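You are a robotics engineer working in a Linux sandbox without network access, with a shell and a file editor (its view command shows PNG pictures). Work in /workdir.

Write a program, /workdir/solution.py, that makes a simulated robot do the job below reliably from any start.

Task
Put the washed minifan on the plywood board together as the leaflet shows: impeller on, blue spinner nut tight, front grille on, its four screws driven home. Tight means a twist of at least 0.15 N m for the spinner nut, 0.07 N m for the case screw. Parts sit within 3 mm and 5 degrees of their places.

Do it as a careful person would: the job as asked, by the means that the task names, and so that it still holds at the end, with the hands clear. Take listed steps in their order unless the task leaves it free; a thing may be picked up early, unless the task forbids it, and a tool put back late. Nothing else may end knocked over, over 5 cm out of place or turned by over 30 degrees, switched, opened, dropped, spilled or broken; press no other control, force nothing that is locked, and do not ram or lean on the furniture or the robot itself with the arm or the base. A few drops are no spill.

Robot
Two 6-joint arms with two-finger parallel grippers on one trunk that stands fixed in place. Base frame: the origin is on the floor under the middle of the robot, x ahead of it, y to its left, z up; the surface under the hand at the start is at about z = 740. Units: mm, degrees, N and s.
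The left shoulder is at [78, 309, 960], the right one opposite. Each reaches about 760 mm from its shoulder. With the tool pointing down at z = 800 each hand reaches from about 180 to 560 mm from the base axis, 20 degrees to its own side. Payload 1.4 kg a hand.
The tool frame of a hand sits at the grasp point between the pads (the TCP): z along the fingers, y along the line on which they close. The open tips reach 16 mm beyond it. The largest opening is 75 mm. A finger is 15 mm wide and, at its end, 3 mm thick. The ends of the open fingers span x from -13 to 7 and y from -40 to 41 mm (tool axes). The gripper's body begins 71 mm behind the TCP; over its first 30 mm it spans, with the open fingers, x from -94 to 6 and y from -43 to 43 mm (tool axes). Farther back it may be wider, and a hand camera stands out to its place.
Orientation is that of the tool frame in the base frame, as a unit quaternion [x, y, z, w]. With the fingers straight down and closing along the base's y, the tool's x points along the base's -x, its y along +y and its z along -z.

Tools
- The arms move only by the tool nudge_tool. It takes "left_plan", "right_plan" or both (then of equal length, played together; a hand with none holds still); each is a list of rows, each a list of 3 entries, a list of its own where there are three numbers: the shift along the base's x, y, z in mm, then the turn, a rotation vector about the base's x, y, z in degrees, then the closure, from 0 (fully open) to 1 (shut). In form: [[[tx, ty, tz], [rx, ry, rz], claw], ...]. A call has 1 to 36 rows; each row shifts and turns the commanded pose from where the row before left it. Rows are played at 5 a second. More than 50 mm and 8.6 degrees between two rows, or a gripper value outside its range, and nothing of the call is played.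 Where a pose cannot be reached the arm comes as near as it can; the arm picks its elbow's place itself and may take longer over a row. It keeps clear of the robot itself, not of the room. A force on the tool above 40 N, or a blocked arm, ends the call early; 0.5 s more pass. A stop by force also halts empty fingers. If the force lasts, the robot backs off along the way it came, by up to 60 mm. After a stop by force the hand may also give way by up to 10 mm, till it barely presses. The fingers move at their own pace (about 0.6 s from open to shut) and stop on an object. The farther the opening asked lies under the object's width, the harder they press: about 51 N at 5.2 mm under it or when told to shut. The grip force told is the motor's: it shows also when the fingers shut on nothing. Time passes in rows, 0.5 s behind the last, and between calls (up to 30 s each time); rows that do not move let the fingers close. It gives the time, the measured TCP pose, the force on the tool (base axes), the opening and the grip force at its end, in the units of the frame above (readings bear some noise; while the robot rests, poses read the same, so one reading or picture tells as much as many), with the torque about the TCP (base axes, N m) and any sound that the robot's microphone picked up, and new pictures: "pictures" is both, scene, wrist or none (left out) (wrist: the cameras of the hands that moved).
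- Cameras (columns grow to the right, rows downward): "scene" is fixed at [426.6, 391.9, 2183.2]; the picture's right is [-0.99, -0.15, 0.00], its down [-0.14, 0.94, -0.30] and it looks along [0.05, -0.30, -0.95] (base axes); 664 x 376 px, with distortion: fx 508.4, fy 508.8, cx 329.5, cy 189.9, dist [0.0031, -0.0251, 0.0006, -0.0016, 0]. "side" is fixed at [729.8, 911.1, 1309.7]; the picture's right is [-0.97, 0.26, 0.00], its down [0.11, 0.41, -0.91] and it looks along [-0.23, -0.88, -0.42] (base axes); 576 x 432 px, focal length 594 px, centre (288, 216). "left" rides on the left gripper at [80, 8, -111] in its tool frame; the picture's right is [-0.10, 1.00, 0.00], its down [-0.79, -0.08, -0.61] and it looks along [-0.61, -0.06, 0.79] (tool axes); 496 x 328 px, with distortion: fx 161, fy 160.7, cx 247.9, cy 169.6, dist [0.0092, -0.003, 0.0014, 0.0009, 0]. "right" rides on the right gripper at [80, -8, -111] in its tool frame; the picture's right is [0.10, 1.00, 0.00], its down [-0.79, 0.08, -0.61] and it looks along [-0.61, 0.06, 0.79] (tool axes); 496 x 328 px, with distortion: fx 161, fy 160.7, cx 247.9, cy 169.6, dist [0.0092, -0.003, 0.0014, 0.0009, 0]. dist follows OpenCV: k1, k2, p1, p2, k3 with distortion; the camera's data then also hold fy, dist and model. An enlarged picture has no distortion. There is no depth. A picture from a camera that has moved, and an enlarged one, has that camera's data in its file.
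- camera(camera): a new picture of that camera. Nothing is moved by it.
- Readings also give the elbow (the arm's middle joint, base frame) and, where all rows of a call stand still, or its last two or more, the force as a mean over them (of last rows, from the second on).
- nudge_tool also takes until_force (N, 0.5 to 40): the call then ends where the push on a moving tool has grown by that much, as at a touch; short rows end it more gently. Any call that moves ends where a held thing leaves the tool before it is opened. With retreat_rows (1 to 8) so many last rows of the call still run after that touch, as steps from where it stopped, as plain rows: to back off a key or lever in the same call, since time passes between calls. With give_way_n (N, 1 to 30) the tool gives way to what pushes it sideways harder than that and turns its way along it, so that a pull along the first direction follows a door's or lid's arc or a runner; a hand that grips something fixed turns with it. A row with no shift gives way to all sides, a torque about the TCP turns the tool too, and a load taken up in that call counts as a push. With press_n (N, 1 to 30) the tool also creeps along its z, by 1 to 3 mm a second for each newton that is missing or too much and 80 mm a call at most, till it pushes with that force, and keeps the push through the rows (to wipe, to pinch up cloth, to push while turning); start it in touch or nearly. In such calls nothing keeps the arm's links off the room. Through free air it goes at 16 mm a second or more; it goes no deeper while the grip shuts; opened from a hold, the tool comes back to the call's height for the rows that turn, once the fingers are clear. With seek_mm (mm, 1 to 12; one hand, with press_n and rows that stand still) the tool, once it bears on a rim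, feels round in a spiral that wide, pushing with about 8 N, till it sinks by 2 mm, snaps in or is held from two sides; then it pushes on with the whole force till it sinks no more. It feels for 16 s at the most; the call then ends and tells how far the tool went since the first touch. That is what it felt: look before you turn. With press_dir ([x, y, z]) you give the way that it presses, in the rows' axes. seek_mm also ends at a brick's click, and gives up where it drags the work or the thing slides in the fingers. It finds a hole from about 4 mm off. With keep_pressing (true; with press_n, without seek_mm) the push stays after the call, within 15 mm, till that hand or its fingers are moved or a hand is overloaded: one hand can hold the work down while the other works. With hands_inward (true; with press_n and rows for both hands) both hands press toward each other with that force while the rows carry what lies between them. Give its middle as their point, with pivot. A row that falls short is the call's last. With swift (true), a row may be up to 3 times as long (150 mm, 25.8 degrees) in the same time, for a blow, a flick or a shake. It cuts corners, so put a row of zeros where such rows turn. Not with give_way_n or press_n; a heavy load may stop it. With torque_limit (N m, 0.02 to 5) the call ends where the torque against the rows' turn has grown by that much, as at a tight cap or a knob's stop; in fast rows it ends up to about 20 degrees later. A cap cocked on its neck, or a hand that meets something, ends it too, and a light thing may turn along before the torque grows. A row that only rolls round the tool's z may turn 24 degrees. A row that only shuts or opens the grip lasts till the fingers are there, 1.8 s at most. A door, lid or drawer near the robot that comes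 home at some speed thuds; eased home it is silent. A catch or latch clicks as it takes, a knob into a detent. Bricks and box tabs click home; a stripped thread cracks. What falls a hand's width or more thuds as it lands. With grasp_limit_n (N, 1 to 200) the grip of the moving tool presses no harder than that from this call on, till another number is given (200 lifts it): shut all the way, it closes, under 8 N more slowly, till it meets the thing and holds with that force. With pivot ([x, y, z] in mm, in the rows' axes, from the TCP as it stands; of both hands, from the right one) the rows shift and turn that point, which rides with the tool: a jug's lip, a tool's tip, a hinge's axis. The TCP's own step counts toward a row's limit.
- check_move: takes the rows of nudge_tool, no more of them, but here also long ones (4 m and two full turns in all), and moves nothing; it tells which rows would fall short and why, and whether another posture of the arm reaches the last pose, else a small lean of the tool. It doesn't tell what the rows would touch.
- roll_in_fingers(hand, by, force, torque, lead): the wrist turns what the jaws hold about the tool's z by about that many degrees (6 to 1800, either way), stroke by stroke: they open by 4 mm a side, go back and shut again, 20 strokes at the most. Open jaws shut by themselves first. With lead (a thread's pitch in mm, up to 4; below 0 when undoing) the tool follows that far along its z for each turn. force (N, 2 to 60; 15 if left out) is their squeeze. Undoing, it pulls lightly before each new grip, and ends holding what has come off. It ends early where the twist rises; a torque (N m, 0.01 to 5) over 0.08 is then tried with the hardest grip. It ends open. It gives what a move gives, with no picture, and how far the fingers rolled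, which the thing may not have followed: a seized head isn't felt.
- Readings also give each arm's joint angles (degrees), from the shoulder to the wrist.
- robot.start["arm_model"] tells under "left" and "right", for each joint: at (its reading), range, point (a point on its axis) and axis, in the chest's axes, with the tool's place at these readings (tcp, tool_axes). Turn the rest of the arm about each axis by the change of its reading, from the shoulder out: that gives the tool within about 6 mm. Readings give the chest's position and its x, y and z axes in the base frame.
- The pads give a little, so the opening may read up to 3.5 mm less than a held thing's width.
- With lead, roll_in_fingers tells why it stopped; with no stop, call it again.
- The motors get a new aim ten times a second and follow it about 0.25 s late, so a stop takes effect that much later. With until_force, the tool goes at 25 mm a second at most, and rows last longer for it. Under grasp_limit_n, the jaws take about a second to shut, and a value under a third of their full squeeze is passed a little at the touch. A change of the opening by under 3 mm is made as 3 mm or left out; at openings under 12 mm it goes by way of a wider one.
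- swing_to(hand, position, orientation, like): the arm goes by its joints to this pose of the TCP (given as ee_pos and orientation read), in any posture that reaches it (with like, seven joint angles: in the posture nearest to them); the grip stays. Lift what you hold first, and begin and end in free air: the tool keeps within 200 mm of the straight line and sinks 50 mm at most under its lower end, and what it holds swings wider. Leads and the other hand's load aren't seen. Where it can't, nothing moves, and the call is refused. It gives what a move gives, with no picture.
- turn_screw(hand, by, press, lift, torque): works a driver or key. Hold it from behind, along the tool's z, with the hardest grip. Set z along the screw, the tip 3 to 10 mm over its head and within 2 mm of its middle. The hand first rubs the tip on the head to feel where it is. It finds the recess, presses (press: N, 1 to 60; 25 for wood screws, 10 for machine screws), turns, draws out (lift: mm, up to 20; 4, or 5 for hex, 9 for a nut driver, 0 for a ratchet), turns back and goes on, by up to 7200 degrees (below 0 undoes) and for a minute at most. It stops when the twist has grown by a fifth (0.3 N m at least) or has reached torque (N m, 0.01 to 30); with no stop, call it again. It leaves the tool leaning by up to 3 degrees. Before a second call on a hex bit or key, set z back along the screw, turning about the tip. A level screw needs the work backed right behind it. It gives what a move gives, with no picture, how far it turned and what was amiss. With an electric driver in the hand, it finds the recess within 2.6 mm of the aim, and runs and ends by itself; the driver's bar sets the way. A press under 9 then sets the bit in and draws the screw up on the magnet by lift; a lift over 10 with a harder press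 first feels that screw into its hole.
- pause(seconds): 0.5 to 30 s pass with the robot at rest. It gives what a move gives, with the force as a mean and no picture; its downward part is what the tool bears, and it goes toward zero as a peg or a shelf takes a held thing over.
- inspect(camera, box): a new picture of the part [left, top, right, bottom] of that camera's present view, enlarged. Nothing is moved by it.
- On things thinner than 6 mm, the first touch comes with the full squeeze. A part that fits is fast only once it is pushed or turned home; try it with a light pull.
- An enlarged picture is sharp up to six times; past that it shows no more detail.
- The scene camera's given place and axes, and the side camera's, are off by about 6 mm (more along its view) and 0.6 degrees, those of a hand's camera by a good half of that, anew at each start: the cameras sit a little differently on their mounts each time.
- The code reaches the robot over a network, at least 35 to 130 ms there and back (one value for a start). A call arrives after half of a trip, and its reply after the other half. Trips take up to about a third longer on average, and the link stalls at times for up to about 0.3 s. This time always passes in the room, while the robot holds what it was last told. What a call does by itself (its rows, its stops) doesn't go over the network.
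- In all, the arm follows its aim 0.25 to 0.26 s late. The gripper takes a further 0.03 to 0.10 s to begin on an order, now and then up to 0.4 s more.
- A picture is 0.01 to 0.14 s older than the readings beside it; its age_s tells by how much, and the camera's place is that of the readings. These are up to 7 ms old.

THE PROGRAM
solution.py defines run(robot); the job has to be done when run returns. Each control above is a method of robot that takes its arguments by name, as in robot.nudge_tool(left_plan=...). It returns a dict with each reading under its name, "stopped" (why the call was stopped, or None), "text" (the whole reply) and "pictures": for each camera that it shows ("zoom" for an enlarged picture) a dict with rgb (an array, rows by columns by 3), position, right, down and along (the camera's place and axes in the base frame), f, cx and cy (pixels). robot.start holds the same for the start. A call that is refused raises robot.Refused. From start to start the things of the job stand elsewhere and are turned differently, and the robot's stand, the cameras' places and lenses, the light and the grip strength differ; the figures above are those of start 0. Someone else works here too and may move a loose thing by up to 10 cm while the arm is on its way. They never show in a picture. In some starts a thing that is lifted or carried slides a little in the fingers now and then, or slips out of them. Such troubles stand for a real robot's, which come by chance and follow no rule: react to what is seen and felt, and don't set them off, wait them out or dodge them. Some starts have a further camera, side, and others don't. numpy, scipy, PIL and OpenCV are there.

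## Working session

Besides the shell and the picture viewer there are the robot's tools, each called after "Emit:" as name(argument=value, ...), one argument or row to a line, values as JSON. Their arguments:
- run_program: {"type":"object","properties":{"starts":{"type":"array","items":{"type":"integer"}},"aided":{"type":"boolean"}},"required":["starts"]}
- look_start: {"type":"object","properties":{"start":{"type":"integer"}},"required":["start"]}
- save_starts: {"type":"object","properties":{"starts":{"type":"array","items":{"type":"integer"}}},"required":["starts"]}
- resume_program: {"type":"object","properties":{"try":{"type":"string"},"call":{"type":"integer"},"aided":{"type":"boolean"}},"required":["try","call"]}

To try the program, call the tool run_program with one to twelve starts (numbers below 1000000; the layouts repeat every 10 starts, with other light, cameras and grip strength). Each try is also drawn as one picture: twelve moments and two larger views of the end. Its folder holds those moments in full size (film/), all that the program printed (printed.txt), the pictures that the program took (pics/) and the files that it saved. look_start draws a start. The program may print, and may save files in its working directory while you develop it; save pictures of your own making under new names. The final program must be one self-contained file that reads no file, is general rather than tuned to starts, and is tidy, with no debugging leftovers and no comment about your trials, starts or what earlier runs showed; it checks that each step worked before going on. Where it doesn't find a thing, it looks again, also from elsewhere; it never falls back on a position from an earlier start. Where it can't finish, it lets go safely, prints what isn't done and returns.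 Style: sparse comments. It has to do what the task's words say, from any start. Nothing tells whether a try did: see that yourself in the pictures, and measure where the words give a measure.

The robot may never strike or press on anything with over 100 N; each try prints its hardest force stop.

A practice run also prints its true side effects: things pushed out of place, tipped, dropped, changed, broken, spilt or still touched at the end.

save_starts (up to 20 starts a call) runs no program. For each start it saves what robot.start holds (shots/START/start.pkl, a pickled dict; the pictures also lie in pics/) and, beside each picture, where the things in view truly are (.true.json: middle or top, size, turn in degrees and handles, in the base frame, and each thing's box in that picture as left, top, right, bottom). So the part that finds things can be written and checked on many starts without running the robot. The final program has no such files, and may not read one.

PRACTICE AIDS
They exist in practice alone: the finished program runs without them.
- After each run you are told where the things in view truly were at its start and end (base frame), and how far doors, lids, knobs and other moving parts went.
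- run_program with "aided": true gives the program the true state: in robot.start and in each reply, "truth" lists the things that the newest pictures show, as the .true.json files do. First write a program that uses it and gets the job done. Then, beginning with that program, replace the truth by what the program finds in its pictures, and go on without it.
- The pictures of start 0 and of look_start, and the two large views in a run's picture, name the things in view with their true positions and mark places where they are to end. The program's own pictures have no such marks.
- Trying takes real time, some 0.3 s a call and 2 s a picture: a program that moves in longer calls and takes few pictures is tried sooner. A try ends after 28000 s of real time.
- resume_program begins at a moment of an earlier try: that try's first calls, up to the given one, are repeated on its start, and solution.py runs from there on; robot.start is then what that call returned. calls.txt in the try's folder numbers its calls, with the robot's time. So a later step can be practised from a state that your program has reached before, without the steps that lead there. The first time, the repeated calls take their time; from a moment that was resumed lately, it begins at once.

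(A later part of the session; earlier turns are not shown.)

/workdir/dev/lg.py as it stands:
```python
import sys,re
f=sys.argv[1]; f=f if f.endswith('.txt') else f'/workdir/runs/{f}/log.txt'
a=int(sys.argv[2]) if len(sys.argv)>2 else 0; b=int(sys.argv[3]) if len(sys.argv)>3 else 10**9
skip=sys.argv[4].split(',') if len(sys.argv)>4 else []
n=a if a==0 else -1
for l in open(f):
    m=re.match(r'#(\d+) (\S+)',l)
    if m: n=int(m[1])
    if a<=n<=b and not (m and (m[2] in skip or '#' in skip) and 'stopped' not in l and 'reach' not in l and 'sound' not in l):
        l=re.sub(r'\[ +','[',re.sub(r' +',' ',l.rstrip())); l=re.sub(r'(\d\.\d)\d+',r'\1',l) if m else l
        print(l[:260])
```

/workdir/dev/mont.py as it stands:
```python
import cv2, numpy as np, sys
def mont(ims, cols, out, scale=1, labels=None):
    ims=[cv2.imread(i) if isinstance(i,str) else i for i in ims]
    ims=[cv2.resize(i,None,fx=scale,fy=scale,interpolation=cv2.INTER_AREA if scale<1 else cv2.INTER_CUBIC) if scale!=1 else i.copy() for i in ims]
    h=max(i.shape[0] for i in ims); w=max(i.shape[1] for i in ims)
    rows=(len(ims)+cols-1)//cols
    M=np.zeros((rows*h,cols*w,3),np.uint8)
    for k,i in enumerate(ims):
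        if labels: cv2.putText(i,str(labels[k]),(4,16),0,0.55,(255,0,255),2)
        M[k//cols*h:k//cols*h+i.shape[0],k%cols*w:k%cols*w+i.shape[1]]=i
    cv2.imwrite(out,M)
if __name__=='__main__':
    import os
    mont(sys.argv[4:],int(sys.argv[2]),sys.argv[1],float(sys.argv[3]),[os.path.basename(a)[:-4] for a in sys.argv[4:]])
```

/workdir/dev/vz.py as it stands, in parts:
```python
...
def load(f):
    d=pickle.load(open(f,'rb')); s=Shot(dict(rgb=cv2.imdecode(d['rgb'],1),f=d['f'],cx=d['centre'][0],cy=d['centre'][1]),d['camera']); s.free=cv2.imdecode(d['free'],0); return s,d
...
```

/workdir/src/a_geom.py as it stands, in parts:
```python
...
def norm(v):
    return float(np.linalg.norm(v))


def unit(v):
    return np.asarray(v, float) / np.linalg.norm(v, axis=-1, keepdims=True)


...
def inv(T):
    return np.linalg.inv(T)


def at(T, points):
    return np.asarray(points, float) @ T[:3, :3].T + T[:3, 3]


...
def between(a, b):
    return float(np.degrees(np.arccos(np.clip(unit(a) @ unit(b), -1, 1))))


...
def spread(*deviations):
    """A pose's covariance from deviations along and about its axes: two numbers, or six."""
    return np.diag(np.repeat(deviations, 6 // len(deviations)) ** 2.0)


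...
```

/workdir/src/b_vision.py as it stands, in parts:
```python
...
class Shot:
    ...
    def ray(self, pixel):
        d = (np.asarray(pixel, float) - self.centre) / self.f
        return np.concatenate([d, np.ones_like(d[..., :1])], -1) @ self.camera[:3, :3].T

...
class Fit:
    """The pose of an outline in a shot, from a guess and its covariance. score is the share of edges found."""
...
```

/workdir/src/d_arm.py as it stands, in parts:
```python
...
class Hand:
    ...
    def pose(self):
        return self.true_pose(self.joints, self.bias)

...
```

```bash
cd /workdir && python3 dev/lg.py 025_start9 76 126 | cut -c1-190; echo; python3 dev/lg.py 025_start1 84 125 settle| cut -c1-190; python3 dev/lg.py 025_start1 210 228 | cut -c1-190
```

```text
#76 travel t121.4 r at [417.3 -121.0 171.9] err [0.3 1.4 1.9] [-0.4 -0.2 -0.1] F [0.9 -0.6 0. ] M [-0.0, -0.0, 0.0] gap 56.2 0.1
CHECKPOINT imp 76
#78 travel t125.2 l at [-198.0 -114.8 157.0] err [-0.6 -0.8 1.0] [-0.4 0.3 -0.0] F [0. 0. 0.6] M [0.0, 0.0, 0.0] gap 74.9 0.1
#81 travel t127.7 l at [-105.6 -125.3 7.2] err [0.7 -1.9 1.3] [0.4 -0.0 0.1] F [0.1 -0.5 1. ] M [0.0, 0.0, -0.0] gap 74.9 0.1
 f026_nut score 0.68 n 88 off [4.12 0.75 3.03 -0.27 0.59 0. ] 0.1s
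#84 travel t131.2 l at [-131.6 -148.0 -27.4] err [0.1 3.6 -0.7] [-0.0 -0. 0. ] F [-0.1 -0.5 0.4] M [0.0, 0.0, 0.0] gap 52.1 0.1
 f027_nut score 0.81 n 90 off [0.32 0.79 -2.04 0.34 -0.45 -0. ] 0.1s
#86 take t133.4 l at [-130.2 -148.1 -63.7] err [0.5 2.3 0.0] [-0.1 0.0 -0.1] F [0.1 -1. 0.2] M [0.0, 0.0, 0.0] gap 52.1 0.1
#87 settle t134.1 l at [-128.2 -147.3 -63.3] err [0.9 0.2 0.4] [-0.1 -0.1 -0.2] F [-0.9 0.4 0.5] M [-0.0, 0.0, -0.0] gap 52.1 0.0
#88 settle t134.9 l at [-126.9 -148.5 -65.0] err [-0.4 -0.8 -1.1] [0.2 0.0 0.2] F [0.3 0.9 0. ] M [0.0, -0.0, -0.0] gap 52.1 0.0
#89 settle t135.6 l at [-128.5 -149.1 -65. ] err [-0.7 0.9 -1.1] [0.3 0.0 0.2] F [1.3 -0.7 -1.3] M [0.0, 0.0, -0.0] gap 52.1 0.1
#90 settle t136.4 l at [-127.4 -147.9 -63.6] err [0.2 -0.4 0.1] [-0.1 -0.0 -0.0] F [1.1 -1.6 -0.5] M [0.0, 0.0, 0.0] gap 52.1 0.0
 f028_nut score 0.77 n 80 off [-0.39 0.8 0.41 0.09 0.1 -0. ] 0.1s
#92 take t138.1 l at [-127.2 -147.0 -63.1] err [1.0 -0.8 0.6] [-0.2 -0.0 -0.0] F [-1.8 2.6 2.1] M [0.0, 0.0, 0.0] gap 26.2 32.0
#93 take t139.8 l at [-127.7 -147.5 -38.8] err [-0.2 0.5 -0.8] [-0.3 -0.2 0.0] F [0.1 -0.6 -1.8] M [-0.0, 0.0, -0.0] gap 26.2 31.6
#94 travel t146.3 l at [2.2 -6.4 35.6] err [-0.7 -0.2 1.4] [-0.2 0.1 -0.4] F [-4. 4.1 -1.6] M [-0.0, -0.0, -0.0] gap 26.2 30.9
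 f029_nut score 0.75 n 54 off [-0.58 -0.31 -0.35 0.44 -0.11 -0. ] 0.1s
 f030_cage score 0.74 n 298 off [-0.31 -1.65 0.16 -0.2 0.11 -0.01] 0.3s
#97 settle t147.8 l at [0.5 -5.8 26.7] err [0.0 0.7 0.6] [0.0 0.1 0.1] F [2.6 -2.3 0.4] M [0.0, 0.0, -0.0] gap 26.2 31.9
#98 settle t148.5 l at [1.8 -4.2 24.7] err [0.8 -0.5 -1.0] [0.0 0.1 0.1] F [-4.2 4.7 0.1] M [-0.0, -0.0, -0.0] gap 26.2 32.4
#99 settle t149.3 l at [1.0 -6.6 24.8] err [-0.0 -0.0 -1.8] [-0.2 -0.2 0.1] F [1.3 -1.3 -0.7] M [-0.0, 0.0, -0.0] gap 26.2 31.4
#100 settle t150.1 l at [0.2 -6.6 27.2] err [-0.0 0.7 0.5] [0.0 -0.0 -0.3] F [-3.5 3. -0.6] M [0.0, -0.0, -0.0] gap 26.2 32.0
#101 settle t150.8 l at [1.7 -4.7 27.6] err [0.8 -0.5 1.5] [-0.1 -0.1 -0.0] F [-3. 3.8 0.4] M [-0.0, -0.0, 0.0] gap 26.2 31.8
#102 set_on t152.8 l at [2.0 -1.9 22.2] err [3.0 -1.2 8. ] [0.1 -1.0 0.2] F [0.7 -0.9 5.7] M [0.0, 0.0, -0.0] gap 26.2 32.2
#103 set_on t154.3 l at [1.2 -4.4 34.5] err [0.6 0.1 0.9 ] [0.4 -0.0 0.1] F [-0.3 0.4 -1.3] M [0.0, -0.0, 0.0] gap 26.2 32.1
 f031_nut score 0.79 n 54 off [-0.23 -0.22 -0.11 -0.19 -0.02 0. ] 0.1s
 f032_cage score 0.75 n 299 off [-0.39 0.93 0.28 -0.1 -0.08 0.09] 0.3s
#106 settle t155.6 l at [2.5 -6.5 26.2] err [-0.8 -0.1 -0.1] [0.3 0.1 0.0] F [2.8 -3.1 0.9] M [0.0, 0.0, 0.0] gap 26.2 31.5
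#107 settle t156.4 l at [1.9 -6.5 26.2] err [-0.3 0.1 -0.5] [0.0 -0.0 0.0] F [0. -0.9 0.1] M [0.0, 0.0, 0.0] gap 26.2 32.1
#108 set_on t158.3 l at [3.0 -3. 22.5] err [2.9 -1.6 7.0] [-0.5 -0.9 -0.2 ] F [-2.5 1.9 4.8] M [0.0, 0.0, -0.0] gap 26.2 31.9
#109 set_on t159.9 l at [2.0 -5.5 34.3] err [0.8 -0.3 -0.6] [-0.2 -0.0 -0.2] F [-3.6 3.6 -0.6] M [-0.0, -0.0, 0.0] gap 26.2 31.6
 f033_nut score 0.78 n 53 off [-0.14 -0.18 -0. -0.15 0.12 -0. ] 0.1s
 f034_cage score 0.75 n 303 off [-2.27 -0.03 0.45 -0.04 0.06 0.23] 0.2s
#112 settle t161.1 l at [-0.3 -5.7 28.5] err [-0.3 -0.1 1.3] [-0.3 -0.1 -0.0] F [-3.6 3.1 0.6] M [-0.0, -0.0, 0.0] gap 26.2 32.4
#113 settle t161.9 l at [-0.1 -4.2 27.3] err [0.4 -0.0 0.6] [-0.2 0.3 -0.1] F [-1.9 2.5 -0.7] M [-0.0, -0.0, 0.0] gap 26.2 31.7
#114 settle t162.6 l at [0.6 -3.7 26.6] err [0.5 -0.7 0.2] [0.0 0.1 -0.0] F [-1.4 2. -0.8] M [-0.0, -0.0, -0.0] gap 26.2 31.5
#115 settle t163.4 l at [-1.1 -6.0 24.1] err [-0.5 0.7 -2.8] [0.4 -0.2 0.2] F [1.7 -1.4 0.7] M [-0.0, 0.0, 0.0] gap 26.2 32.0
#116 settle t164.2 l at [-0.5 -4.6 26.8] err [0.2 0.3 0.1] [0.0 0.1 -0.0] F [3.8 -4.6 -0.1] M [0.0, -0.0, 0.0] gap 26.2 31.6
#117 set_on t166.1 l at [0.8 -2.1 22.4] err [2.4 -1.4 7.2] [-0.2 -0.9 0.0] F [-1.1 0.4 3.9] M [0.0, 0.1, -0.0] gap 26.2 31.9
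#118 set_on t167.7 l at [0.8 -5.1 35.3] err [0.8 -0.5 0.7] [0.1 -0.2 0.0] F [-1.2 1.5 -1.2] M [0.0, -0.0, 0.0] gap 26.2 31.2
 f035_nut score 0.74 n 53 off [0.33 0.27 0.07 0.35 -0.33 -0. ] 0.1s
 f036_cage score 0.75 n 296 off [1.44 -0.75 -0.19 -0.06 0.01 -0.08] 0.2s
#121 settle t169.1 l at [3.3 -8.4 26.7] err [-0.2 1.0 0.8] [0.0 0.4 0.0] F [1.9 -1.3 0.8] M [0.0, 0.0, 0.0] gap 26.2 31.9
#122 settle t169.8 l at [5.0 -8.7 25.3] err [-0.5 -0.7 -0.7] [-0.0 0.0 -0.1 ] F [-2.3 3.3 -1.1] M [-0.0, 0.0, -0.0] gap 26.2 31.1
#123 settle t170.6 l at [4.1 -8.8 25.7] err [-0.3 0.0 -0.4] [-0.0 0.0 -0.1 ] F [2.6 -4.9 0.7] M [-0.0, -0.0, -0.0] gap 26.2 31.8
#124 set_on t172.6 l at [1.4 -8.4 21.1] err [0.8 2.3 6.2] [0.3 -0.8 0.2] F [-1.8 -0.2 6. ] M [-0.0, -0.0, 0.0] gap 26.2 31.5
#125 set_on t174.1 l at [3.8 -5.6 35.3] err [1.4 -0.6 1.0] [-0.2 -0.6 0.1] F [-2.3 1.4 -0.2] M [0.0, 0.0, 0.0] gap 26.2 31.7

#84 take t133.5 l at [-103.2 -154.8 -62.9] err [0.8 -0.8 0.6] [0.0 0.1 -0.1] F [-0.4 0.6 0.9] M [0.0, 0.0, 0.0] gap 52.1 0.1
 f027_nut score 0.72 n 84 off [-0.17 -0.55 -0.78 0.09 0.37 0. ] 0.1s
#87 take t136.4 l at [-104.1 -155.8 -63.8] err [0.9 0.5 -0.2] [-0.3 -0.0 -0.1] F [-0.2 0.8 -0.3] M [0.0, -0.0, 0.0] gap 26.2 32.5
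#88 take t138.0 l at [-103.9 -156.5 -40.7] err [-0.5 0.4 -1.9] [0.1 0.1 0.0] F [0. -0.3 -2.2] M [-0.0, -0.0, -0.0] gap 26.2 32.1
#89 travel t143.2 l at [5.0 -3.0 37.2] err [-0.3 -0.3 2.4] [-0.2 -0.1 -0.1] F [-0.4 0. 0.3] M [0.0, 0.0, 0.0] gap 26.2 32.8
 f028_nut score 0.70 n 55 off [1.23 0.3 0.6 0.33 0.52 0. ] 0.1s
 f029_cage score 0.70 n 274 off [0.62 -1.08 0.88 -0.07 -0.15 0.07] 0.2s
#94 set_on t147.8 l at [3.5 -2.5 22.3] err [2.2 0.2 6.8] [-0.3 -0.7 0.0] F [0.4 -1.9 7.3] M [-0.0, 0.0, -0.0] gap 26.2 32.4
#95 set_on t149.2 l at [3.6 -3.6 35.7 ] err [1.3 0.8 0.6] [0.0 -0.3 0.0] F [0. 0.4 -0.6] M [0.0, -0.0, 0.0] gap 26.2 32.3
 f030_nut score 0.68 n 54 off [0.19 -0.01 -0.08 0.03 0.32 -0. ] 0.1s
 f031_cage score 0.69 n 277 off [-0.35 -0.92 1.1 -0.07 0. 0.16] 0.3s
#102 set_on t155.4 l at [3.4 -3.5 21.8] err [1.8 0.5 6.1] [-0.2 -1.1 0.4] F [1.6 -2.3 6.8] M [0.0, 0.0, -0.0] gap 26.2 32.1
#103 set_on t156.8 l at [4.6 -4.1 37.4] err [0.5 0.2 2.1] [-0.3 -0.6 0.3] F [-4.1 3.6 -0.6] M [0.0, -0.0, 0.0] gap 26.2 32.5
 f032_nut score 0.68 n 55 off [0.36 -0.15 -0.08 -0.77 0.36 -0. ] 0.1s
 f033_cage score 0.68 n 277 off [-0.09 -0.7 0.09 -0.06 -0.01 0.12] 0.2s
#111 set_on t164.2 l at [4.0 -2.6 22.1] err [1.6 -0.1 7.4] [0.0 -1. 0.2] F [1. -3.2 6.5] M [0.0, 0.0, 0.0] gap 26.2 32.0
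#112 set_on t165.6 l at [5.7 -4.7 36.4] err [0.4 0.4 2.1] [0.1 -0.5 0.0] F [-0.2 -0.1 -0.5] M [-0.0, -0.0, 0.0] gap 26.2 32.0
 f034_nut score 0.68 n 55 off [-0.08 0.06 -0.02 0.37 0.63 -0. ] 0.1s
 f035_cage score 0.69 n 279 off [1.85 -0.1 0.96 0.02 -0. 0.09] 0.2s
#120 set_on t172.7 l at [8.5 -6. 16.5] err [-0.0 1.0 0.9] [0.4 -0.2 -0.1] F [-3.1 2.3 1.8] M [0.0, -0.0, -0.0] gap 26.2 32.9
#121 run_nut_down t175.7 l at [-3.6 -6.8 15.5] err [0.2 0.6 0.4] [-0.1 -0.3 0.0] F [-5.7 2.1 -0.1] M [-0.0, -0.1, 0.0] gap 26.2 32.7
#122 run_nut_down t177.2 l at [-3.3 -6.8 16.2] err [0.0 0.4 1.1] [-0.1 -0.5 0.0] F [0.3 -0.5 0. ] M [0.0, -0.0, -0.0] gap 38.1 0.0
#123 run_nut_down t179.1 l at [8. -5.1 15.0] err [-0.5 0.6 0.2] [-0.0 -0.1 -0.2] F [2. -2.9 -0.8] M [0.0, 0.0, 0.0] gap 38.1 0.0
#124 run_nut_down t180.5 l at [8.1 -5.4 13.9] err [-0.8 0.7 -0.8] [0.0 -0.0 -0.1] F [-0.5 1. 0.1] M [-0.0, -0.0, 0.0] gap 26.9 32.6
#125 run_nut_down t183.6 l at [-3.7 -8.0 13.2] err [-0.4 1.6 -1.5] [0.4 -0.0 0.4] F [-1.6 0.3 0.9] M [0.0, -0.1, 0.0] gap 26.9 33.0
#210 run_nut_down t340.1 l at [-1.3 -12.2 9.6] err [-5.0 3.0 -2.4] [0.3 -0.1 0.5] F [2.9 -1.2 0.3] M [0.0, 0.0, 0.0] gap 37.8 0.0
#211 run_nut_down t341.9 l at [11.2 -8. 13.0] err [-4.8 0.4 0.9] [-0.0 -0.0 -0.5] F [-2.2 1.9 0.5] M [-0.0, 0.0, 0.0] gap 37.8 0.1
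#212 run_nut_down t343.1 l at [11.4 -7.6 13.2] err [-4.7 0.0 1.1] [-0.1 -0.1 -0.2 ] F [1.7 -3.5 1.9] M [0.1, 0.0, -0.0] gap 26.2 30.2
#213 run_nut_down t347.0 l at [-1.7 -9.8 11.9] err [-3.1 1.5 -0.1] [0.3 -0.3 0.4] F [-3.4 3.8 0.1] M [-0.0, -0.0, 0.0] gap 26.2 30.5
#214 run_nut_down t348.0 l at [-1.7 -10.1 12.3] err [-3.3 1.7 0.2] [0.1 -0.2 0.3 ] F [-2.9 1.6 -0.2] M [0.0, -0.0, 0.0] gap 38.1 0.0
#215 run_nut_down t349.9 l at [11.4 -9.2 13.0] err [-5.7 1.2 0.9] [-0.1 0.0 -0.3] F [0.3 -1.2 -1. ] M [0.0, -0.0, -0.0] gap 38.1 0.1
#216 run_nut_down t351.1 l at [12.8 -8.7 12.0] err [-6.5 -0.0 -0.0] [-0.1 0.2 -0.3] F [-1.3 1.4 -0.3] M [0.0, -0.0, 0.0] gap 26.9 31.2
#217 run_nut_down t352.9 l at [9.2 -10.7 12.5] err [0. 0. 0.] [-0. -0. 0.] F [-2. 1.6 -2.1] M [0.0, -0.0, -0.0] gap 26.9 31.6 stopped in row 4 (left hand): the torque grew by the amount aske
#218 run_nut_down t354.2 l at [6.3 -10.3 11.9] err [-3.0 2.1 -0.2] [0.2 0.8 1.4] F [-4. 2.3 2.1] M [-0.0, -0.0, 0.1] gap 26.9 31.5
#219 run_nut_down t355.4 l at [5.3 -9.8 11.9] err [-2.2 1.7 -0.3 ] [0.2 0.6 1.5] F [-2.1 0.8 2.8] M [0.0, 0.0, 0.2] gap 26.9 30.3
#220 run_nut_down t357.2 l at [3.9 -9.4 12.1] err [-1.1 1.8 -0.0] [0.2 0.3 1.0] F [-1.1 0. 2.1] M [-0.0, 0.0, 0.0] gap 26.2 33.3
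#221 run_nut_down t358.4 l at [3.2 -9.0 11.8] err [-0.7 1.3 -0.3] [0.3 0.4 2. ] F [-1.2 -0.2 2.3] M [0.0, -0.1, 0.1] gap 26.2 32.3
#222 run_nut_down t359.7 l at [2.2 -9.1 11.8] err [-0.4 1.5 -0.3 ] [0.1 0.5 2.0] F [0.1 -1.6 0.1] M [0.0, -0.1, 0.2] gap 26.2 32.9
#223 run_nut_down t360.9 l at [1.6 -9.5 11.8] err [-0.7 1.7 -0.3] [0.0 0.8 2.4 ] F [-1.9 -1.1 0.1] M [0.0, -0.0, 0.2] gap 26.2 32.9
#224 run_nut_down t362.1 l at [1.1 -9.6 11.6] err [-0.8 1.5 -0.5] [0.2 1.0 2.5] F [-3.8 2.2 0.8] M [-0.0, -0.1, 0.3] gap 26.2 33.2
#225 relax t363.0 l at [1.0 -9.8 11.4] err [-0.1 0.3 -0.2] [-0.0 -0.0 0.3] F [-4.5 3. 0.6] M [-0.0, -0.3, -0.0] gap 26.2 33.2
#226 let_go t364.5 l at [1.4 -9.7 11.8] err [-0.3 -0.1 0.2] [-0.0 0.0 0.2] F [-0.2 -0.7 0.1] M [-0.0, 0.0, -0.0] gap 51.4 0.0
#227 let_go t366.3 l at [0.8 -9.4 56.1] err [0.8 0.4 -0.7] [0.0 0.0 0.2] F [2. -2.3 -1.1] M [0.0, -0.0, 0.0] gap 51.4 0.1
```

```bash
cd /workdir && cat > dev/t40.py <<'E'
exec(open('/workdir/dev/vz.py').read())
fs=sorted(glob.glob('runs/0[12]*/f*_nut.pkl'))
print(len(fs))
for f in fs:
    shot,d=load(f); m=d.get('meta')
    if not m or d['score']<.55: continue
    p=at(d['pose'],10*Z); ray=unit(p-shot.camera[:3,3]); r=ray@d['pose'][:3,:3]
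    D=spread(.7,.3); D[:3,:3]+=np.outer(r,r)*36
    fit=Fit(shot,nut,d['pose'],D,3)
    b=at(inv(m['board']),fit.pose[:3,3]); b0=at(inv(m['board']),d['pose'][:3,3]); dist=norm(p-shot.camera[:3,3])
    held=m['gap']<30
    s='%s %s dist %.0f ang %.0f sc %.2f along %.1f'%(f[5:-8],'HELD' if held else '    ',dist,between(ray,-Z),fit.score,(fit.pose[:3,3]-d['pose'][:3,3])@ray)
    if not held and b[2]<-70: s+=' zerr %.1f -> scale %.1f%%'%(b[2]+87,100*(b[2]+87)/-ray[2]/dist)
    if held: s+=' in hand %s'%at(inv(m['hand']),fit.pose[:3,3])
    print(s)
E
python3 dev/t40.py
```

```text
39
017_start0/f022      dist 197 ang 25 sc 0.73 along -1.1 zerr -2.3 -> scale -1.3%
017_start0/f023      dist 163 ang 65 sc 0.81 along -0.5 zerr -0.7 -> scale -1.1%
017_start2/f022      dist 196 ang 20 sc 0.71 along 0.0 zerr -1.5 -> scale -0.8%
017_start2/f023      dist 166 ang 47 sc 0.83 along -0.3 zerr -0.5 -> scale -0.5%
017_start3/f025      dist 198 ang 20 sc 0.75 along -0.3 zerr -2.3 -> scale -1.2%
017_start3/f026      dist 169 ang 52 sc 0.85 along -0.5 zerr -0.1 -> scale -0.1%
018_start2/f001      dist 193 ang 20 sc 0.72 along 1.2 zerr -1.2 -> scale -0.6%
018_start2/f002      dist 168 ang 46 sc 0.83 along 0.7 zerr -0.7 -> scale -0.6%
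018_start2/f003 HELD dist 145 ang 56 sc 0.65 along 0.1 in hand [ 5.45 -0.03 19.74]
018_start2/f005      dist 145 ang 57 sc 0.55 along 0.4
018_start2/f006      dist 143 ang 57 sc 0.73 along 0.5
018_start2/f008      dist 143 ang 57 sc 0.77 along 0.5
018_start2/f010      dist 143 ang 57 sc 0.76 along 0.6
018_start2/f011      dist 144 ang 57 sc 0.52 along 0.4
018_start2/f012      dist 143 ang 58 sc 0.73 along 0.7
025_start1/f025      dist 194 ang 20 sc 0.71 along 3.8 zerr -2.9 -> scale -1.6%
025_start1/f026      dist 160 ang 54 sc 0.81 along 2.7 zerr -0.8 -> scale -0.8%
025_start1/f027      dist 144 ang 66 sc 0.78 along 2.3 zerr -0.9 -> scale -1.6%
025_start1/f028 HELD dist 145 ang 66 sc 0.72 along 2.0 in hand [ 5.62  0.08 23.93]
025_start1/f030 HELD dist 145 ang 67 sc 0.68 along 1.7 in hand [ 5.72  0.08 23.82]
025_start1/f032 HELD dist 146 ang 68 sc 0.67 along 1.5 in hand [ 5.54 -0.23 23.93]
025_start1/f034 HELD dist 146 ang 68 sc 0.67 along 1.7 in hand [ 5.5  -0.11 24.08]
025_start1/f037      dist 227 ang 40 sc 0.88 along 4.0
025_start5/f031      dist 191 ang 30 sc 0.76 along 3.7 zerr -2.1 -> scale -1.3%
025_start5/f032      dist 161 ang 61 sc 0.73 along 2.7 zerr -1.0 -> scale -1.2%
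025_start5/f033      dist 148 ang 73 sc 0.67 along 2.6 zerr -1.1 -> scale -2.5%
025_start5/f034 HELD dist 148 ang 73 sc 0.71 along 1.5 in hand [ 8.98  0.12 22.35]
025_start9/f026      dist 192 ang 20 sc 0.71 along 3.7 zerr -0.4 -> scale -0.2%
025_start9/f027      dist 158 ang 59 sc 0.82 along 2.5 zerr -0.3 -> scale -0.3%
025_start9/f028      dist 141 ang 72 sc 0.73 along 2.1 zerr 0.8 -> scale 1.9%
025_start9/f029 HELD dist 141 ang 72 sc 0.78 along 1.9 in hand [ 8.41 -0.25 22.84]
025_start9/f031 HELD dist 142 ang 72 sc 0.77 along 1.8 in hand [ 8.28 -0.21 23.02]
025_start9/f033 HELD dist 142 ang 72 sc 0.78 along 1.5 in hand [ 8.33 -0.21 22.87]
025_start9/f035 HELD dist 142 ang 72 sc 0.77 along 1.6 in hand [ 8.51 -0.19 22.65]
```

```bash
cd /workdir && grep -il "left the tool\|thud\|slid\|slip" runs/*/log.txt runs/*/printed.txt runs/*/calls.txt 2>/dev/null; grep -i "left the tool\|thud\|slip" runs/*/log.txt | cut -c1-420; ls runs/025_start2 | grep -v pkl; head -5 runs/025_start2/calls.txt | cut -c1-300; cat runs/025_start2/printed.txt | head
```

```text
runs/009_start0/log.txt
runs/009_start2/log.txt
runs/009_start3/log.txt
runs/009_start4/log.txt
runs/014_start0/log.txt
runs/014_start2/log.txt
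runs/014_start4/log.txt
runs/014_start9/log.txt
runs/017_start0/log.txt
runs/017_start2/log.txt
runs/017_start3/log.txt
runs/017_start4/log.txt
runs/020_start0/log.txt
runs/020_start2/log.txt
runs/020_start3/log.txt
runs/020_start4/log.txt
runs/020_start7/log.txt
runs/020_start9/log.txt
runs/023_start2/log.txt
runs/025_start0/log.txt
runs/025_start1/log.txt
runs/025_start2/log.txt
runs/025_start3/log.txt
runs/025_start4/log.txt
runs/025_start5/log.txt
runs/025_start6/log.txt
runs/025_start7/log.txt
runs/025_start8/log.txt
runs/025_start9/log.txt
runs/014_start4/log.txt:#25 slide_board t31.6 r at [ 171.43 -126.16  -67.78] err [0. 0. 0.] [-0.  0.  0.] F [0.1 0.1 0.3] M [0.01, -0.03, -0.01] gap 0.0 40.9 stopped in row 1 (right hand): the held thing left the tool; the commanded pose is now the measured one stopped in row 1 (right hand): the held thing left the tool; the commanded pose is now the measured one
runs/020_start2/log.txt:#56 pick t95.2 l at [-253.61   -0.19  -19.23] err [0. 0. 0.] [0. 0. 0.] F [ 2.4  0.4 -1.2] M [0.0, 0.03, 0.02] gap 25.8 0.0 stopped in row 6 (left hand): the held thing left the tool; the commanded pose is now the measured one stopped in row 6 (left hand): the held thing left the tool; the commanded pose is now the measured one
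runs/023_start2/log.txt:#162 travel t227.5 r at [ 212.59 -123.28  112.02] err [0. 0. 0.] [ 0. -0.  0.] F [-0.5 -1.2 -0.1] M [-0.01, 0.0, 0.04] gap 0.3 0.1 stopped in row 6 (right hand): the held thing left the tool; the commanded pose is now the measured one heard: thud | stopped in row 6 (right hand): the held thing left the tool; the commanded pose is now the measured one
calls.txt
film.png
log.txt
printed.txt
solution.py
stiff.npy
1 2.0 s nudge_tool
2 4.7 s nudge_tool
3 4.8 s inspect
4 12.1 s nudge_tool
5 12.2 s inspect
Traceback (most recent call last):
  File "solution.py", line 1262, in run
    put_impeller(R); tell(robot,'fan impeller'); R.park(); checkpoint(robot,'imp',(L,R),home=home)
    ~~~~~~~~~~~~^^^
  File "solution.py", line 1055, in put_impeller
    load = Load(hand, IMPELLER, pick(hand, IMPELLER, at(hand.board, IMPELLER_SEAT * Z)))
```

```bash
cd /workdir && for d in runs/0*; do if [ -f $d/log.txt ]; then n=$(grep -c ' take t' $d/log.txt); t=$(grep '^#' $d/log.txt | tail -1 | awk '{print $1,$3}'); t0=$(grep '^#' $d/log.txt | head -1 | awk '{print $1,$3}'); echo "$d $t0 -> $t takes:$n"; fi; done | tail -48
```

```text
runs/009_start2 #1 t2.2 -> #37 t77.9 takes:0
runs/009_start3 #1 t2.2 -> #37 t80.5 takes:0
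runs/009_start4 #1 t2.2 -> #41 t78.5 takes:0
runs/010_start7 #1 t4.2 -> #47 t63.0 takes:0
runs/011_start13 #1 t3.4 -> #87 t129.6 takes:0
runs/011_start2 #1 t2.8 -> #87 t127.8 takes:0
runs/012_start2 #1 t1.4 -> #4 t7.3 takes:0
runs/013_start2 #1 t1.4 -> #4 t8.9 takes:0
runs/014_start0 #1 t2.0 -> #93 t126.5 takes:0
runs/014_start2 #1 t2.0 -> #95 t138.9 takes:0
runs/014_start4 #1 t2.4 -> #56 t80.3 takes:0
runs/014_start9 #1 t2.0 -> #93 t130.5 takes:0
runs/015_start2 #1 t2.0 -> #2 t4.6 takes:0
runs/015_start4 #1 t2.4 -> #3 t5.5 takes:0
runs/016_start2 #1 t2.0 -> #102 t102.8 takes:0
runs/016_start4 #1 t2.4 -> #108 t97.7 takes:0
runs/017_start0 #1 t2.0 -> #88 t137.8 takes:0
runs/017_start2 #1 t2.0 -> #92 t150.8 takes:0
runs/017_start3 #1 t2.4 -> #93 t153.6 takes:0
runs/017_start4 #1 t2.4 -> #36 t57.9 takes:0
runs/018_start2 #79 t131.5 -> #158 t250.2 takes:0
runs/019_start2 #159 t249.9 -> #238 t386.9 takes:0
runs/020_start0 #1 t2.0 -> #92 t131.6 takes:0
runs/020_start2 #1 t2.0 -> #108 t155.6 takes:0
runs/020_start3 #1 t2.4 -> #94 t144.2 takes:0
runs/020_start4 #1 t2.4 -> #93 t128.7 takes:0
runs/020_start7 #1 t2.0 -> #93 t130.3 takes:0
runs/020_start9 #1 t2.0 -> #92 t133.3 takes:0
runs/021_start2 #110 t160.6 -> #166 t263.1 takes:0
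runs/022_start2 #109 t160.2 -> #109 t160.2 takes:0
runs/023_start2 #110 t160.5 -> #185 t260.5 takes:12
runs/024_start2 #110 t160.6 -> #260 t332.9 takes:18
runs/025_start0 #1 t2.0 -> #142 t196.9 takes:3
runs/025_start1 #1 t2.0 -> #380 t565.5 takes:27
runs/025_start2 #1 t2.0 -> #124 t182.0 takes:3
runs/025_start3 #1 t2.4 -> #100 t149.5 takes:3
runs/025_start4 #1 t2.4 -> #126 t177.6 takes:3
runs/025_start5 #1 t2.0 -> #271 t511.5 takes:6
runs/025_start6 #1 t2.0 -> #114 t174.0 takes:3
runs/025_start7 #1 t2.0 -> #87 t127.4 takes:3
runs/025_start8 #1 t2.4 -> #137 t197.6 takes:6
runs/025_start9 #1 t2.0 -> #125 t174.1 takes:6
runs/026_start1 #382 t570.8 -> #393 t584.3 takes:0
runs/027_start1 #382 t571.0 -> #418 t601.2 takes:0
runs/028_start1 #382 t572.5 -> #543 t751.7 takes:0
runs/029_start1 #382 t571.0 -> #761 t1021.2 takes:0
runs/030_start1 #382 t571.0 -> #961 t1151.0 takes:0
runs/031_start1 #382 t571.0 -> #620 t914.0 takes:0
```

```bash
cd /workdir && grep -v "^    f\|truth\|^#" runs/031_start1/log.txt | sed 's/  */ /g' | cut -c1-170 | awk 'NR<=22 || NR>=68' | head -110
```

```text
TOP [ 1.03 -2.11 17.63] [12.47 5.82 13.62] ([([411.0, -39.0, 846.0], -138.0, 0)], [([407.0, -51.0, 969.0], 84)])
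 HOVER [4.62 3.71 4.77] surprise [0.25 0.81 0. ]
 HOVER [1.75 1.58 3.88] surprise [0.01 1.12 0. ]
 HOVER [0.94 0.8 3.71] surprise [0.08 0.28 0. ]
 HOVER [0.49 0.06 4.93] surprise [-0.21 -0.42 0. ]
STROKE 0 [ 0.99 3.77 -3.54] level None M [-0.13 0.1 0. ] 10.0
 turn 15.9 [ 1.67 2.72 -3.24] drift [-0.7 -0.08 0.21] M [-0.05 0.04 0. ] Fz 11.3 None
 turn -14.2 [ 2.3 0.98 -2.68] drift [-0.9 -0.44 0.55] M [-0.1 0.17 0.04] Fz 11.1 None
 turn -44.2 [ 1.1 -1.71 -1.42] drift [-1.66 -1.33 1.31] M [-0.01 -0.16 0.04] Fz 7.6 None
 HOVER [0.38 0.08 5.29] surprise [ 0.81 -0.86 0. ]
STROKE 1 [-0.54 2.56 -3.29] level -3.5390940397993056 M [-0.32 0.12 -0.04] 12.9
 turn -44.1 [-0.6 -0.5 -1.2] drift [-2.72 -1.18 1.87] M [ 0.02 -0.02 0.01] Fz 8.9 None
 HOVER [1.6 0.4 3.8] surprise [2.04 0.68 0. ]
 HOVER [0.43 0.56 5.17] surprise [0.64 1.49 0. ]
STROKE 2 [-0.75 1.04 -3.07] level -3.4159464482722104 M [-0.31 0.17 -0.04] 12.8
 turn -44.0 [-0.84 0.43 -1.23] drift [-2.15 -0.61 1.87] M [-0.01 0.1 0.07] Fz 8.9 None
 HOVER [2.75 0.08 3.21] surprise [2.9 1.11 0. ]
 HOVER [1.12 0.99 5.34] surprise [0.74 1.37 0. ]
 HOVER [ 0.01 -0.13 5.26] surprise [ 0.27 -0.9 0. ]
STROKE 3 [-0.25 2.14 -3.11] level -3.244682688518888 M [-0.35 0.15 -0.03] 12.4
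 turn -43.7 [-0.08 -0.67 -2. ] drift [-2.22 -0.87 1.36] M [0.05 0.07 0.01] Fz 9.9 None
 HOVER [0.69 1.62 4.06] surprise [1.53 0.88 0. ]
 HOVER [0.58 0.04 4.96] surprise [ 0.36 -0.02 0. ]
STROKE 17 [ 0.32 2.14 -4.07] level -4.395563788657685 M [-0.37 0.14 -0.01] 11.7
 turn -44.0 [ 1.59 -0.17 -2.51] drift [-0.93 0.24 1.6 ] M [0. 0.01 0.04] Fz 8.3 None
 HOVER [ 0.88 -0.08 4.62] surprise [ 0.94 -0.76 0. ]
STROKE 18 [ 0.65 1.52 -4.22] level -4.233799984191206 M [-0.38 0.15 -0.04] 12.6
 turn -44.4 [ 0.52 -1.73 -2.57] drift [-0.99 -0.69 1.65] M [0.04 0.01 0.06] Fz 9.1 None
 HOVER [ 0.78 -0.38 4.96] surprise [1.07 0.91 0. ]
STROKE 19 [ 1.05 2.3 -4.23] level -4.22780731514336 M [-0.49 0.16 -0.07] 11.7
 turn -44.4 [ 1.3 -2.01 -2.39] drift [-1.02 -0.91 1.8 ] M [0. 0.05 0.06] Fz 9.6 None
 HOVER [0.58 0.53 4.25] surprise [0.14 0.03 0. ]
STROKE 20 [ 0.97 2.78 -4.03] level -4.231385596850334 M [-0.41 0.15 -0.08] 11.6
 turn -44.1 [ 0.89 -2.32 -2.15] drift [-1.66 -1.28 1.88] M [ 0.03 -0.12 0.05] Fz 7.9 None
TOP [-0.44 -0.43 13.04] [ 0.86 -0.81 5.67] ([([410.0, -39.0, 842.0], -178.0, 0)], [([409.0, -40.0, 958.0], 85)])
 HOVER [-0.04 -0.38 4.51] surprise [ 0.15 -0.96 0. ]
STROKE 21 [ 0.96 0.78 -3.86] level None M [-0.03 0.06 0. ] 9.0
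 turn -44.3 [-0.28 -2.11 -1.55] drift [-1.26 -1.21 2.19] M [ 0.03 -0.06 0.01] Fz 9.5 None
 HOVER [ 0.54 -0.26 5.12] surprise [-0.03 1.3 0. ]
STROKE 22 [ 0.49 0.95 -3.68] level -3.855819712244717 M [-0.37 0.14 -0.04] 10.8
 turn -44.0 [ 0.4 -1.96 -1.59] drift [-0.78 -1.41 2.14] M [-0.01 -0.04 0.06] Fz 8.6 None
 HOVER [ 0.44 -0.02 5.17] surprise [0.31 0.32 0. ]
STROKE 23 [ 1.04 2.54 -3.49] level -3.769256663704523 M [-0.29 0.11 -0.05] 12.2
 turn -44.3 [ 1.17 -2.2 -1.54] drift [-1.21 -1.29 2.03] M [ 0.06 -0.29 0.02] Fz 7.8 None
 HOVER [ 0.31 -0.3 4.74] surprise [0.33 0.08 0. ]
STROKE 24 [ 0.64 1.29 -3.3 ] level -3.6311360923051614 M [-0.33 0.14 -0.03] 11.5
 turn -21.1 [-1.77 0.34 0.74] drift [-1.21 -1.29 2.03] M [ 0.08 0.02 -0.03] Fz 0.0 stopped in row 11 (right hand): the torque grew by the amount asked; the commanded pose
 turn -21.7 [ 2.57 1.15 -2.52] drift [-1.21 -1.29 2.03] M [-0.03 0.03 0.03] Fz 10.6 None
 turn -24.6 [ 2.98 0.28 -3.16] drift [-1.21 -1.29 2.03] M [-0.01 0.02 0.01] Fz 11.8 None
 turn -27.4 [ 3.05 0.98 -3.15] drift [-1.21 -1.29 2.03] M [-0.04 0.22 0.09] Fz 12.9 None
 turn -30.3 [ 2.61 0.39 -2.92] drift [-1.21 -1.29 2.03] M [-0.05 0.16 0.13] Fz 12.8 None
 ([([410.0, -39.0, 842.0], -164.0, 0)], [([406.0, -40.0, 950.0], 86)])
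 turn -33.3 [ 2.61 -0.36 -2.68] drift [-1.21 -1.29 2.03] M [-0.01 0.07 0.11] Fz 11.1 None
 ([([410.0, -39.0, 842.0], -167.0, 0)], [([406.0, -40.0, 950.0], 87)])
 turn -36.4 [ 2.33 -1.07 -2.43] drift [-1.21 -1.29 2.03] M [-0.01 0.06 0.09] Fz 11.9 None
 ([([410.0, -39.0, 842.0], -170.0, 0)], [([406.0, -40.0, 950.0], 86)])
 turn -39.4 [ 2.24 -1.67 -2.44] drift [-1.21 -1.29 2.03] M [-0.03 -0.05 0.1 ] Fz 10.5 None
 ([([410.0, -39.0, 842.0], -174.0, 0)], [([406.0, -39.0, 950.0], 86)])
 turn -42.7 [ 2.15 -1.76 -2.31] drift [-1.21 -1.29 2.03] M [-0.03 -0.01 0.12] Fz 11.0 None
 ([([410.0, -39.0, 842.0], -177.0, 0)], [([406.0, -39.0, 950.0], 86)])
 turn -45.8 [ 2.14 -1.87 -2.24] drift [-1.21 -1.29 2.03] M [-0.01 -0.1 0.13] Fz 11.2 None
 ([([410.0, -39.0, 842.0], 180.0, 0)], [([406.0, -39.0, 950.0], 86)])
 turn -48.8 [ 2.14 -1.6 -2.11] drift [-1.21 -1.29 2.03] M [-0.03 -0.15 0.14] Fz 10.9 None
 ([([410.0, -39.0, 842.0], 177.0, 0)], [([406.0, -39.0, 950.0], 86)])
 HOVER [5.58 3.2 0.73] surprise [-0.7 1.01 0. ]
 HOVER [1.66 1.71 2.77] surprise [-0.35 0.92 0. ]
 HOVER [1.57 1.24 4.01] surprise [-0.03 0.15 0. ]
 HOVER [ 0.47 -0.44 3.37] surprise [ 0.12 -0.9 0. ]
STROKE 25 [ 0.14 0.75 -3.32] level -3.465292806648472 M [-0.37 0.11 0.01] 11.1
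 turn 44.0 [-0.12 0.41 -3.29] drift [-1.21 -1.29 2.03] M [-0.26 0.17 0.01] Fz 12.4 None
 turn 41.0 [ 0.05 0.07 -3.32] drift [-1.21 -1.29 2.03] M [-0.24 0.11 0.03] Fz 10.2 None
 turn 38.6 [-0.11 -0.08 -3.21] drift [-1.21 -1.29 2.03] M [-0.25 0.11 0.13] Fz 12.2 None
 ([([409.0, -39.0, 842.0], 175.0, 0)], [([407.0, -41.0, 950.0], 86)])
 turn 35.6 [-0.28 -0.01 -3.18] drift [-1.21 -1.29 2.03] M [-0.26 0.15 0.12] Fz 11.4 None
 ([([409.0, -39.0, 842.0], 172.0, 0)], [([407.0, -41.0, 950.0], 86)])
 turn 33.0 [-1.1 -0.67 -3.03] drift [-1.21 -1.29 2.03] M [-0.25 0.11 0.12] Fz 12.1 None
 ([([410.0, -38.0, 842.0], 169.0, 0)], [([407.0, -41.0, 950.0], 87)])
 turn 30.4 [-1.04 -0.81 -3.23] drift [-1.21 -1.29 2.03] M [-0.4 0.17 0.24] Fz 12.2 None
 ([([410.0, -37.0, 842.0], 167.0, 0)], [([407.0, -40.0, 950.0], 86)])
 turn 27.1 [-1.33 -0.68 -3.06] drift [-1.21 -1.29 2.03] M [-0.3 0.16 0.18] Fz 11.6 None
 ([([410.0, -37.0, 842.0], 163.0, 0)], [([406.0, -39.0, 950.0], 86)])
 turn 24.4 [-1.19 -0.52 -2.97] drift [-1.21 -1.29 2.03] M [-0.26 0.11 0.27] Fz 11.3 None
 ([([410.0, -37.0, 842.0], 160.0, 0)], [([406.0, -39.0, 950.0], 87)])
 turn 21.5 [-1.3 -0.37 -3.07] drift [-1.21 -1.29 2.03] M [-0.35 0.18 0.26] Fz 12.1 None
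 ([([410.0, -37.0, 842.0], 158.0, 0)], [([406.0, -39.0, 950.0], 87)])
 turn 19.0 [-1.33 -0.2 -3.06] drift [-1.21 -1.29 2.03] M [-0.17 0.11 0.24] Fz 10.3 None
 ([([410.0, -37.0, 842.0], 155.0, 0)], [([406.0, -39.0, 950.0], 87)])
 turn 15.9 [-1.03 0.42 -2.84] drift [-1.21 -1.29 2.03] M [-0.12 0.06 0.33] Fz 9.9 None
 ([([410.0, -37.0, 842.0], 152.0, 0)], [([406.0, -38.0, 950.0], 86)])
 turn 13.1 [-0.52 0.67 -2.99] drift [-1.21 -1.29 2.03] M [-0.15 0.08 0.32] Fz 12.1 None
 ([([410.0, -37.0, 842.0], 149.0, 0)], [([406.0, -38.0, 950.0], 86)])
 turn 10.1 [-0.63 1.04 -2.89] drift [-1.21 -1.29 2.03] M [-0.1 0.03 0.39] Fz 9.8 None
 ([([410.0, -37.0, 842.0], 146.0, 0)], [([406.0, -38.0, 950.0], 87)])
 turn 7.2 [-0.11 1.1 -3.33] drift [-1.21 -1.29 2.03] M [-0.13 -0.02 0.37] Fz 9.3 None
 ([([410.0, -37.0, 842.0], 144.0, 0)], [([406.0, -38.0, 950.0], 86)])
 turn 4.3 [ 0.03 1.62 -3.27] drift [-1.21 -1.29 2.03] M [-0.17 0.05 0.43] Fz 11.1 None
 ([([410.0, -37.0, 842.0], 141.0, 0)], [([405.0, -37.0, 950.0], 87)])
 turn 1.6 [ 0.1 1.78 -2.95] drift [-1.21 -1.29 2.03] M [-0.12 0.07 0.42] Fz 10.1 None
 ([([410.0, -37.0, 842.0], 138.0, 0)], [([405.0, -37.0, 950.0], 87)])
 turn -1.4 [ 0.47 2.31 -2.93] drift [-1.21 -1.29 2.03] M [-0.12 0.05 0.48] Fz 10.3 None
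 ([([410.0, -37.0, 842.0], 135.0, 0)], [([405.0, -37.0, 950.0], 87)])
 turn -4.0 [ 0.54 1.78 -2.88] drift [-1.21 -1.29 2.03] M [ 0.17 -0.34 0.47] Fz 5.6 None
 ([([410.0, -37.0, 842.0], 132.0, 0)], [([406.0, -37.0, 950.0], 87)])
 turn -7.1 [ 0.55 1.67 -2.89] drift [-1.21 -1.29 2.03] M [ 0.08 -0.21 0.51] Fz 8.7 None
 ([([410.0, -37.0, 842.0], 129.0, 0)], [([406.0, -37.0, 950.0], 87)])
 turn -10.3 [ 0.48 0.65 -2.67] drift [-1.21 -1.29 2.03] M [-0.01 -0.22 0.49] Fz 8.1 None
 ([([410.0, -37.0, 842.0], 126.0, 0)], [([406.0, -36.0, 950.0], 86)])
 turn -13.1 [ 0.47 0.43 -2.39] drift [-1.21 -1.29 2.03] M [ 0.06 -0.27 0.5 ] Fz 7.5 None
 ([([410.0, -37.0, 842.0], 123.0, 0)], [([405.0, -36.0, 950.0], 87)])
 turn -16.2 [ 1.39 0.53 -2.44] drift [-1.21 -1.29 2.03] M [ 0.09 -0.39 0.49] Fz 6.1 None
```

```bash
cd /workdir && cat dev/t35.py; echo ------; cat dev/t36.py; echo -----; cat dev/t34.py | head -40; ls dev
```

```text
exec(open('/workdir/dev/t34.py').read().split("import re")[0])
def view(L,point,distance,lean,aside):
    for more in sorted(range(-40,61,5),key=abs):
        Rm=leaning(L.toward(point)+aside,lean+more); T=pose(point-Rm@(L.mount[:3,3]+distance*rot(-Y*16)[:,2]),Rm)
        if L.room(T)>2: return T,lean+more
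    return None,None
for k in (1,2,4,7):
    f=f'runs/025_start{k}/ck_ready.pkl'; L,R=hands(f); home=pickle.load(open(f,'rb'))['more']['home']
    L.board=R.board=home; w=way_for(L,R,27); L.board=R.board=home@drawn(w); print(k,w)
    for hole in HOLES:
        P=at(L.board,hole+40*Z); Ds=[driving_pose(R,at(R.board,hole+22*Z),s) for s in (-50,-25,0,25,50)]
        B=np.vstack([body(R,D) for D in Ds]+[Ds[0][:3,3]+50*Z]); out=[]
        for d,a in ((400,-30),(450,-30),(500,-30),(400,-45),(450,-45),(500,-45),(400,-60),(450,-60),(350,-75)):
            T,l=view(L,P,d,30,a)
            out.append('      -      ' if T is None else '%d:%3d x%3d|'%(l,np.linalg.norm(body(L,T)[:,None]-B,axis=2).min(),T[0,3]))
        print('  ',P[:2].round(),*out)
------
exec(open('/workdir/dev/t34.py').read().split("import re")[0])
def view(L,point,distance,lean,aside,ask):
    for more in sorted(range(-40,61,5),key=abs):
        Rm=leaning(L.toward(point)+aside,lean+more); eye=point-distance*Rm@rot(-Y*16)[:,2]; Rm=rot(Z*ask)@Rm; T=pose(eye-Rm@L.mount[:3,3],Rm)
        if L.room(T)>2: return T,lean+more
    return None,None
def clearance(L,R,hole,T):
    Ds=[driving_pose(R,at(R.board,hole+22*Z),s) for s in (-50,-25,0,25,50)]
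    B=np.vstack([body(R,D) for D in Ds]+[Ds[0][:3,3]+50*Z]); return np.linalg.norm(body(L,T)[:,None]-B,axis=2).min()
L,R=hands('runs/025_start1/ck_driver.pkl'); P=at(L.board,HOLES[2]+40*Z); T,_=view(L,P,400,30,-30,0); print('e20',clearance(L,R,HOLES[2],T),clearance(L,R,HOLES[2],shift(-20,55,30)@T))
res={}
for k in range(10):
    f=f'runs/025_start{k}/ck_ready.pkl'; L,R=hands(f); home=pickle.load(open(f,'rb'))['more']['home']
    L.board=R.board=home; w=way_for(L,R,27); L.board=R.board=home@drawn(w); print(k,w,end=' ')
    for hole in HOLES:
        P=at(L.board,hole+40*Z)
        for c in [(d,a,s) for d in (360,400,440) for a in (-30,-45,-60,-75) for s in (30,45,55)]:
            T,l=view(L,P,c[0],30,c[1],c[2])
            if T is None: res.setdefault(c,[]).append((99,0,0,0,0)); continue
            q=at(inv(T@L.mount),P-26*Z); res.setdefault(c,[]).append((l,clearance(L,R,hole,T),abs(q[0]/q[2])*161,abs(q[1]/q[2])*161,T[0,3]))
print()
for c,r in res.items():
    r=np.array(r); ok=r[:,0]<99
    if ok.sum()>25: print(c,ok.sum(),'lean',r[ok,0].mean().round(),r[ok,0].max(),'clear',r[ok,1].min().round(),r[ok,1].mean().round(),'px',r[ok,2].max().round(),r[ok,3].max().round(),'x',r[ok,4].min().round())
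-----
exec(open('/workdir/dev/t33.py').read().split("if __name__")[0])
def way_for(left,right,bend):
    def room(way):
        heads = at(right.board @ drawn(way), HOLES + 30 * Z)
        poses = [driving_pose(right, head, swing) for head in heads for swing in (-DRIVER_SWING, DRIVER_SWING)]
        b=min(right.angles(T)[2]-ELBOW_KINK for T in poses)-bend+3
        poses += [gripping(head + 30 * Z, right.toward(head), 42) for head in heads]
        knobs = at(left.board @ drawn(way), [[-250, 0, -20], [0, 0, 60]])
        return min(b,*map(right.room, poses), *(left.room(pose(p, leaning(left.toward(p), 42))) for p in knobs))
    ways = sorted((np.array([x, -y, 0.0]) for x in range(0, 181, 10) for y in range(0, 101, 10)), key=norm)
    return next((way for way in ways if room(way) > 3), None)
import re
for k in range(10):
    f=f'runs/025_start{k}/ck_ready.pkl'; L,R=hands(f); home=pickle.load(open(f,'rb'))['more']['home']; now=R.board
    bends=[min(R.angles(driving_pose(R,h,s))[2]-ELBOW_KINK for s in(-50,50)) for h in at(now,HOLES+30*Z)]
    L.board=R.board=home; ws=[way_for(L,R,b) for b in (11,25,32)]
    print(k,'bends now',np.round(bends),'ways',*ws,'peg',at(home@drawn(ws[2]),PEG)[:2].round(),'holder',at(home@drawn(ws[2]),HOLDERS[1])[:2].round(), 'fan',(home@drawn(ws[2]))[:2,3].round())
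crop.py
e1.py
e10.py
e11.py
e12.py
e13.py
e14.py
e15.py
e16.py
e17.py
e18.py
e19.py
e2.py
e20.py
e21.py
e22.py
e23.py
e24.py
e3.py
e4.py
e5.py
e6.py
e7.py
e8.py
e9.py
hooks.py
kin.py
lg.py
lib0.py
meas.py
mk.sh
mont.py
prep.py
pv.py
rs.sh
t1.py
t10.py
t11.py
t12.py
t13.py
t14.py
t15.py
t16.py
t17.py
t18.py
t19.py
t2.py
t20.py
t21.py
t22.py
t23.py
t24.py
t3.py
t30.py
t31.py
t32.py
t33.py
t34.py
t35.py
t36.py
t37.py
t38.py
t4.py
t40.py
t5.py
t6.py
t7.py
t8.py
t9.py
vz.py
```

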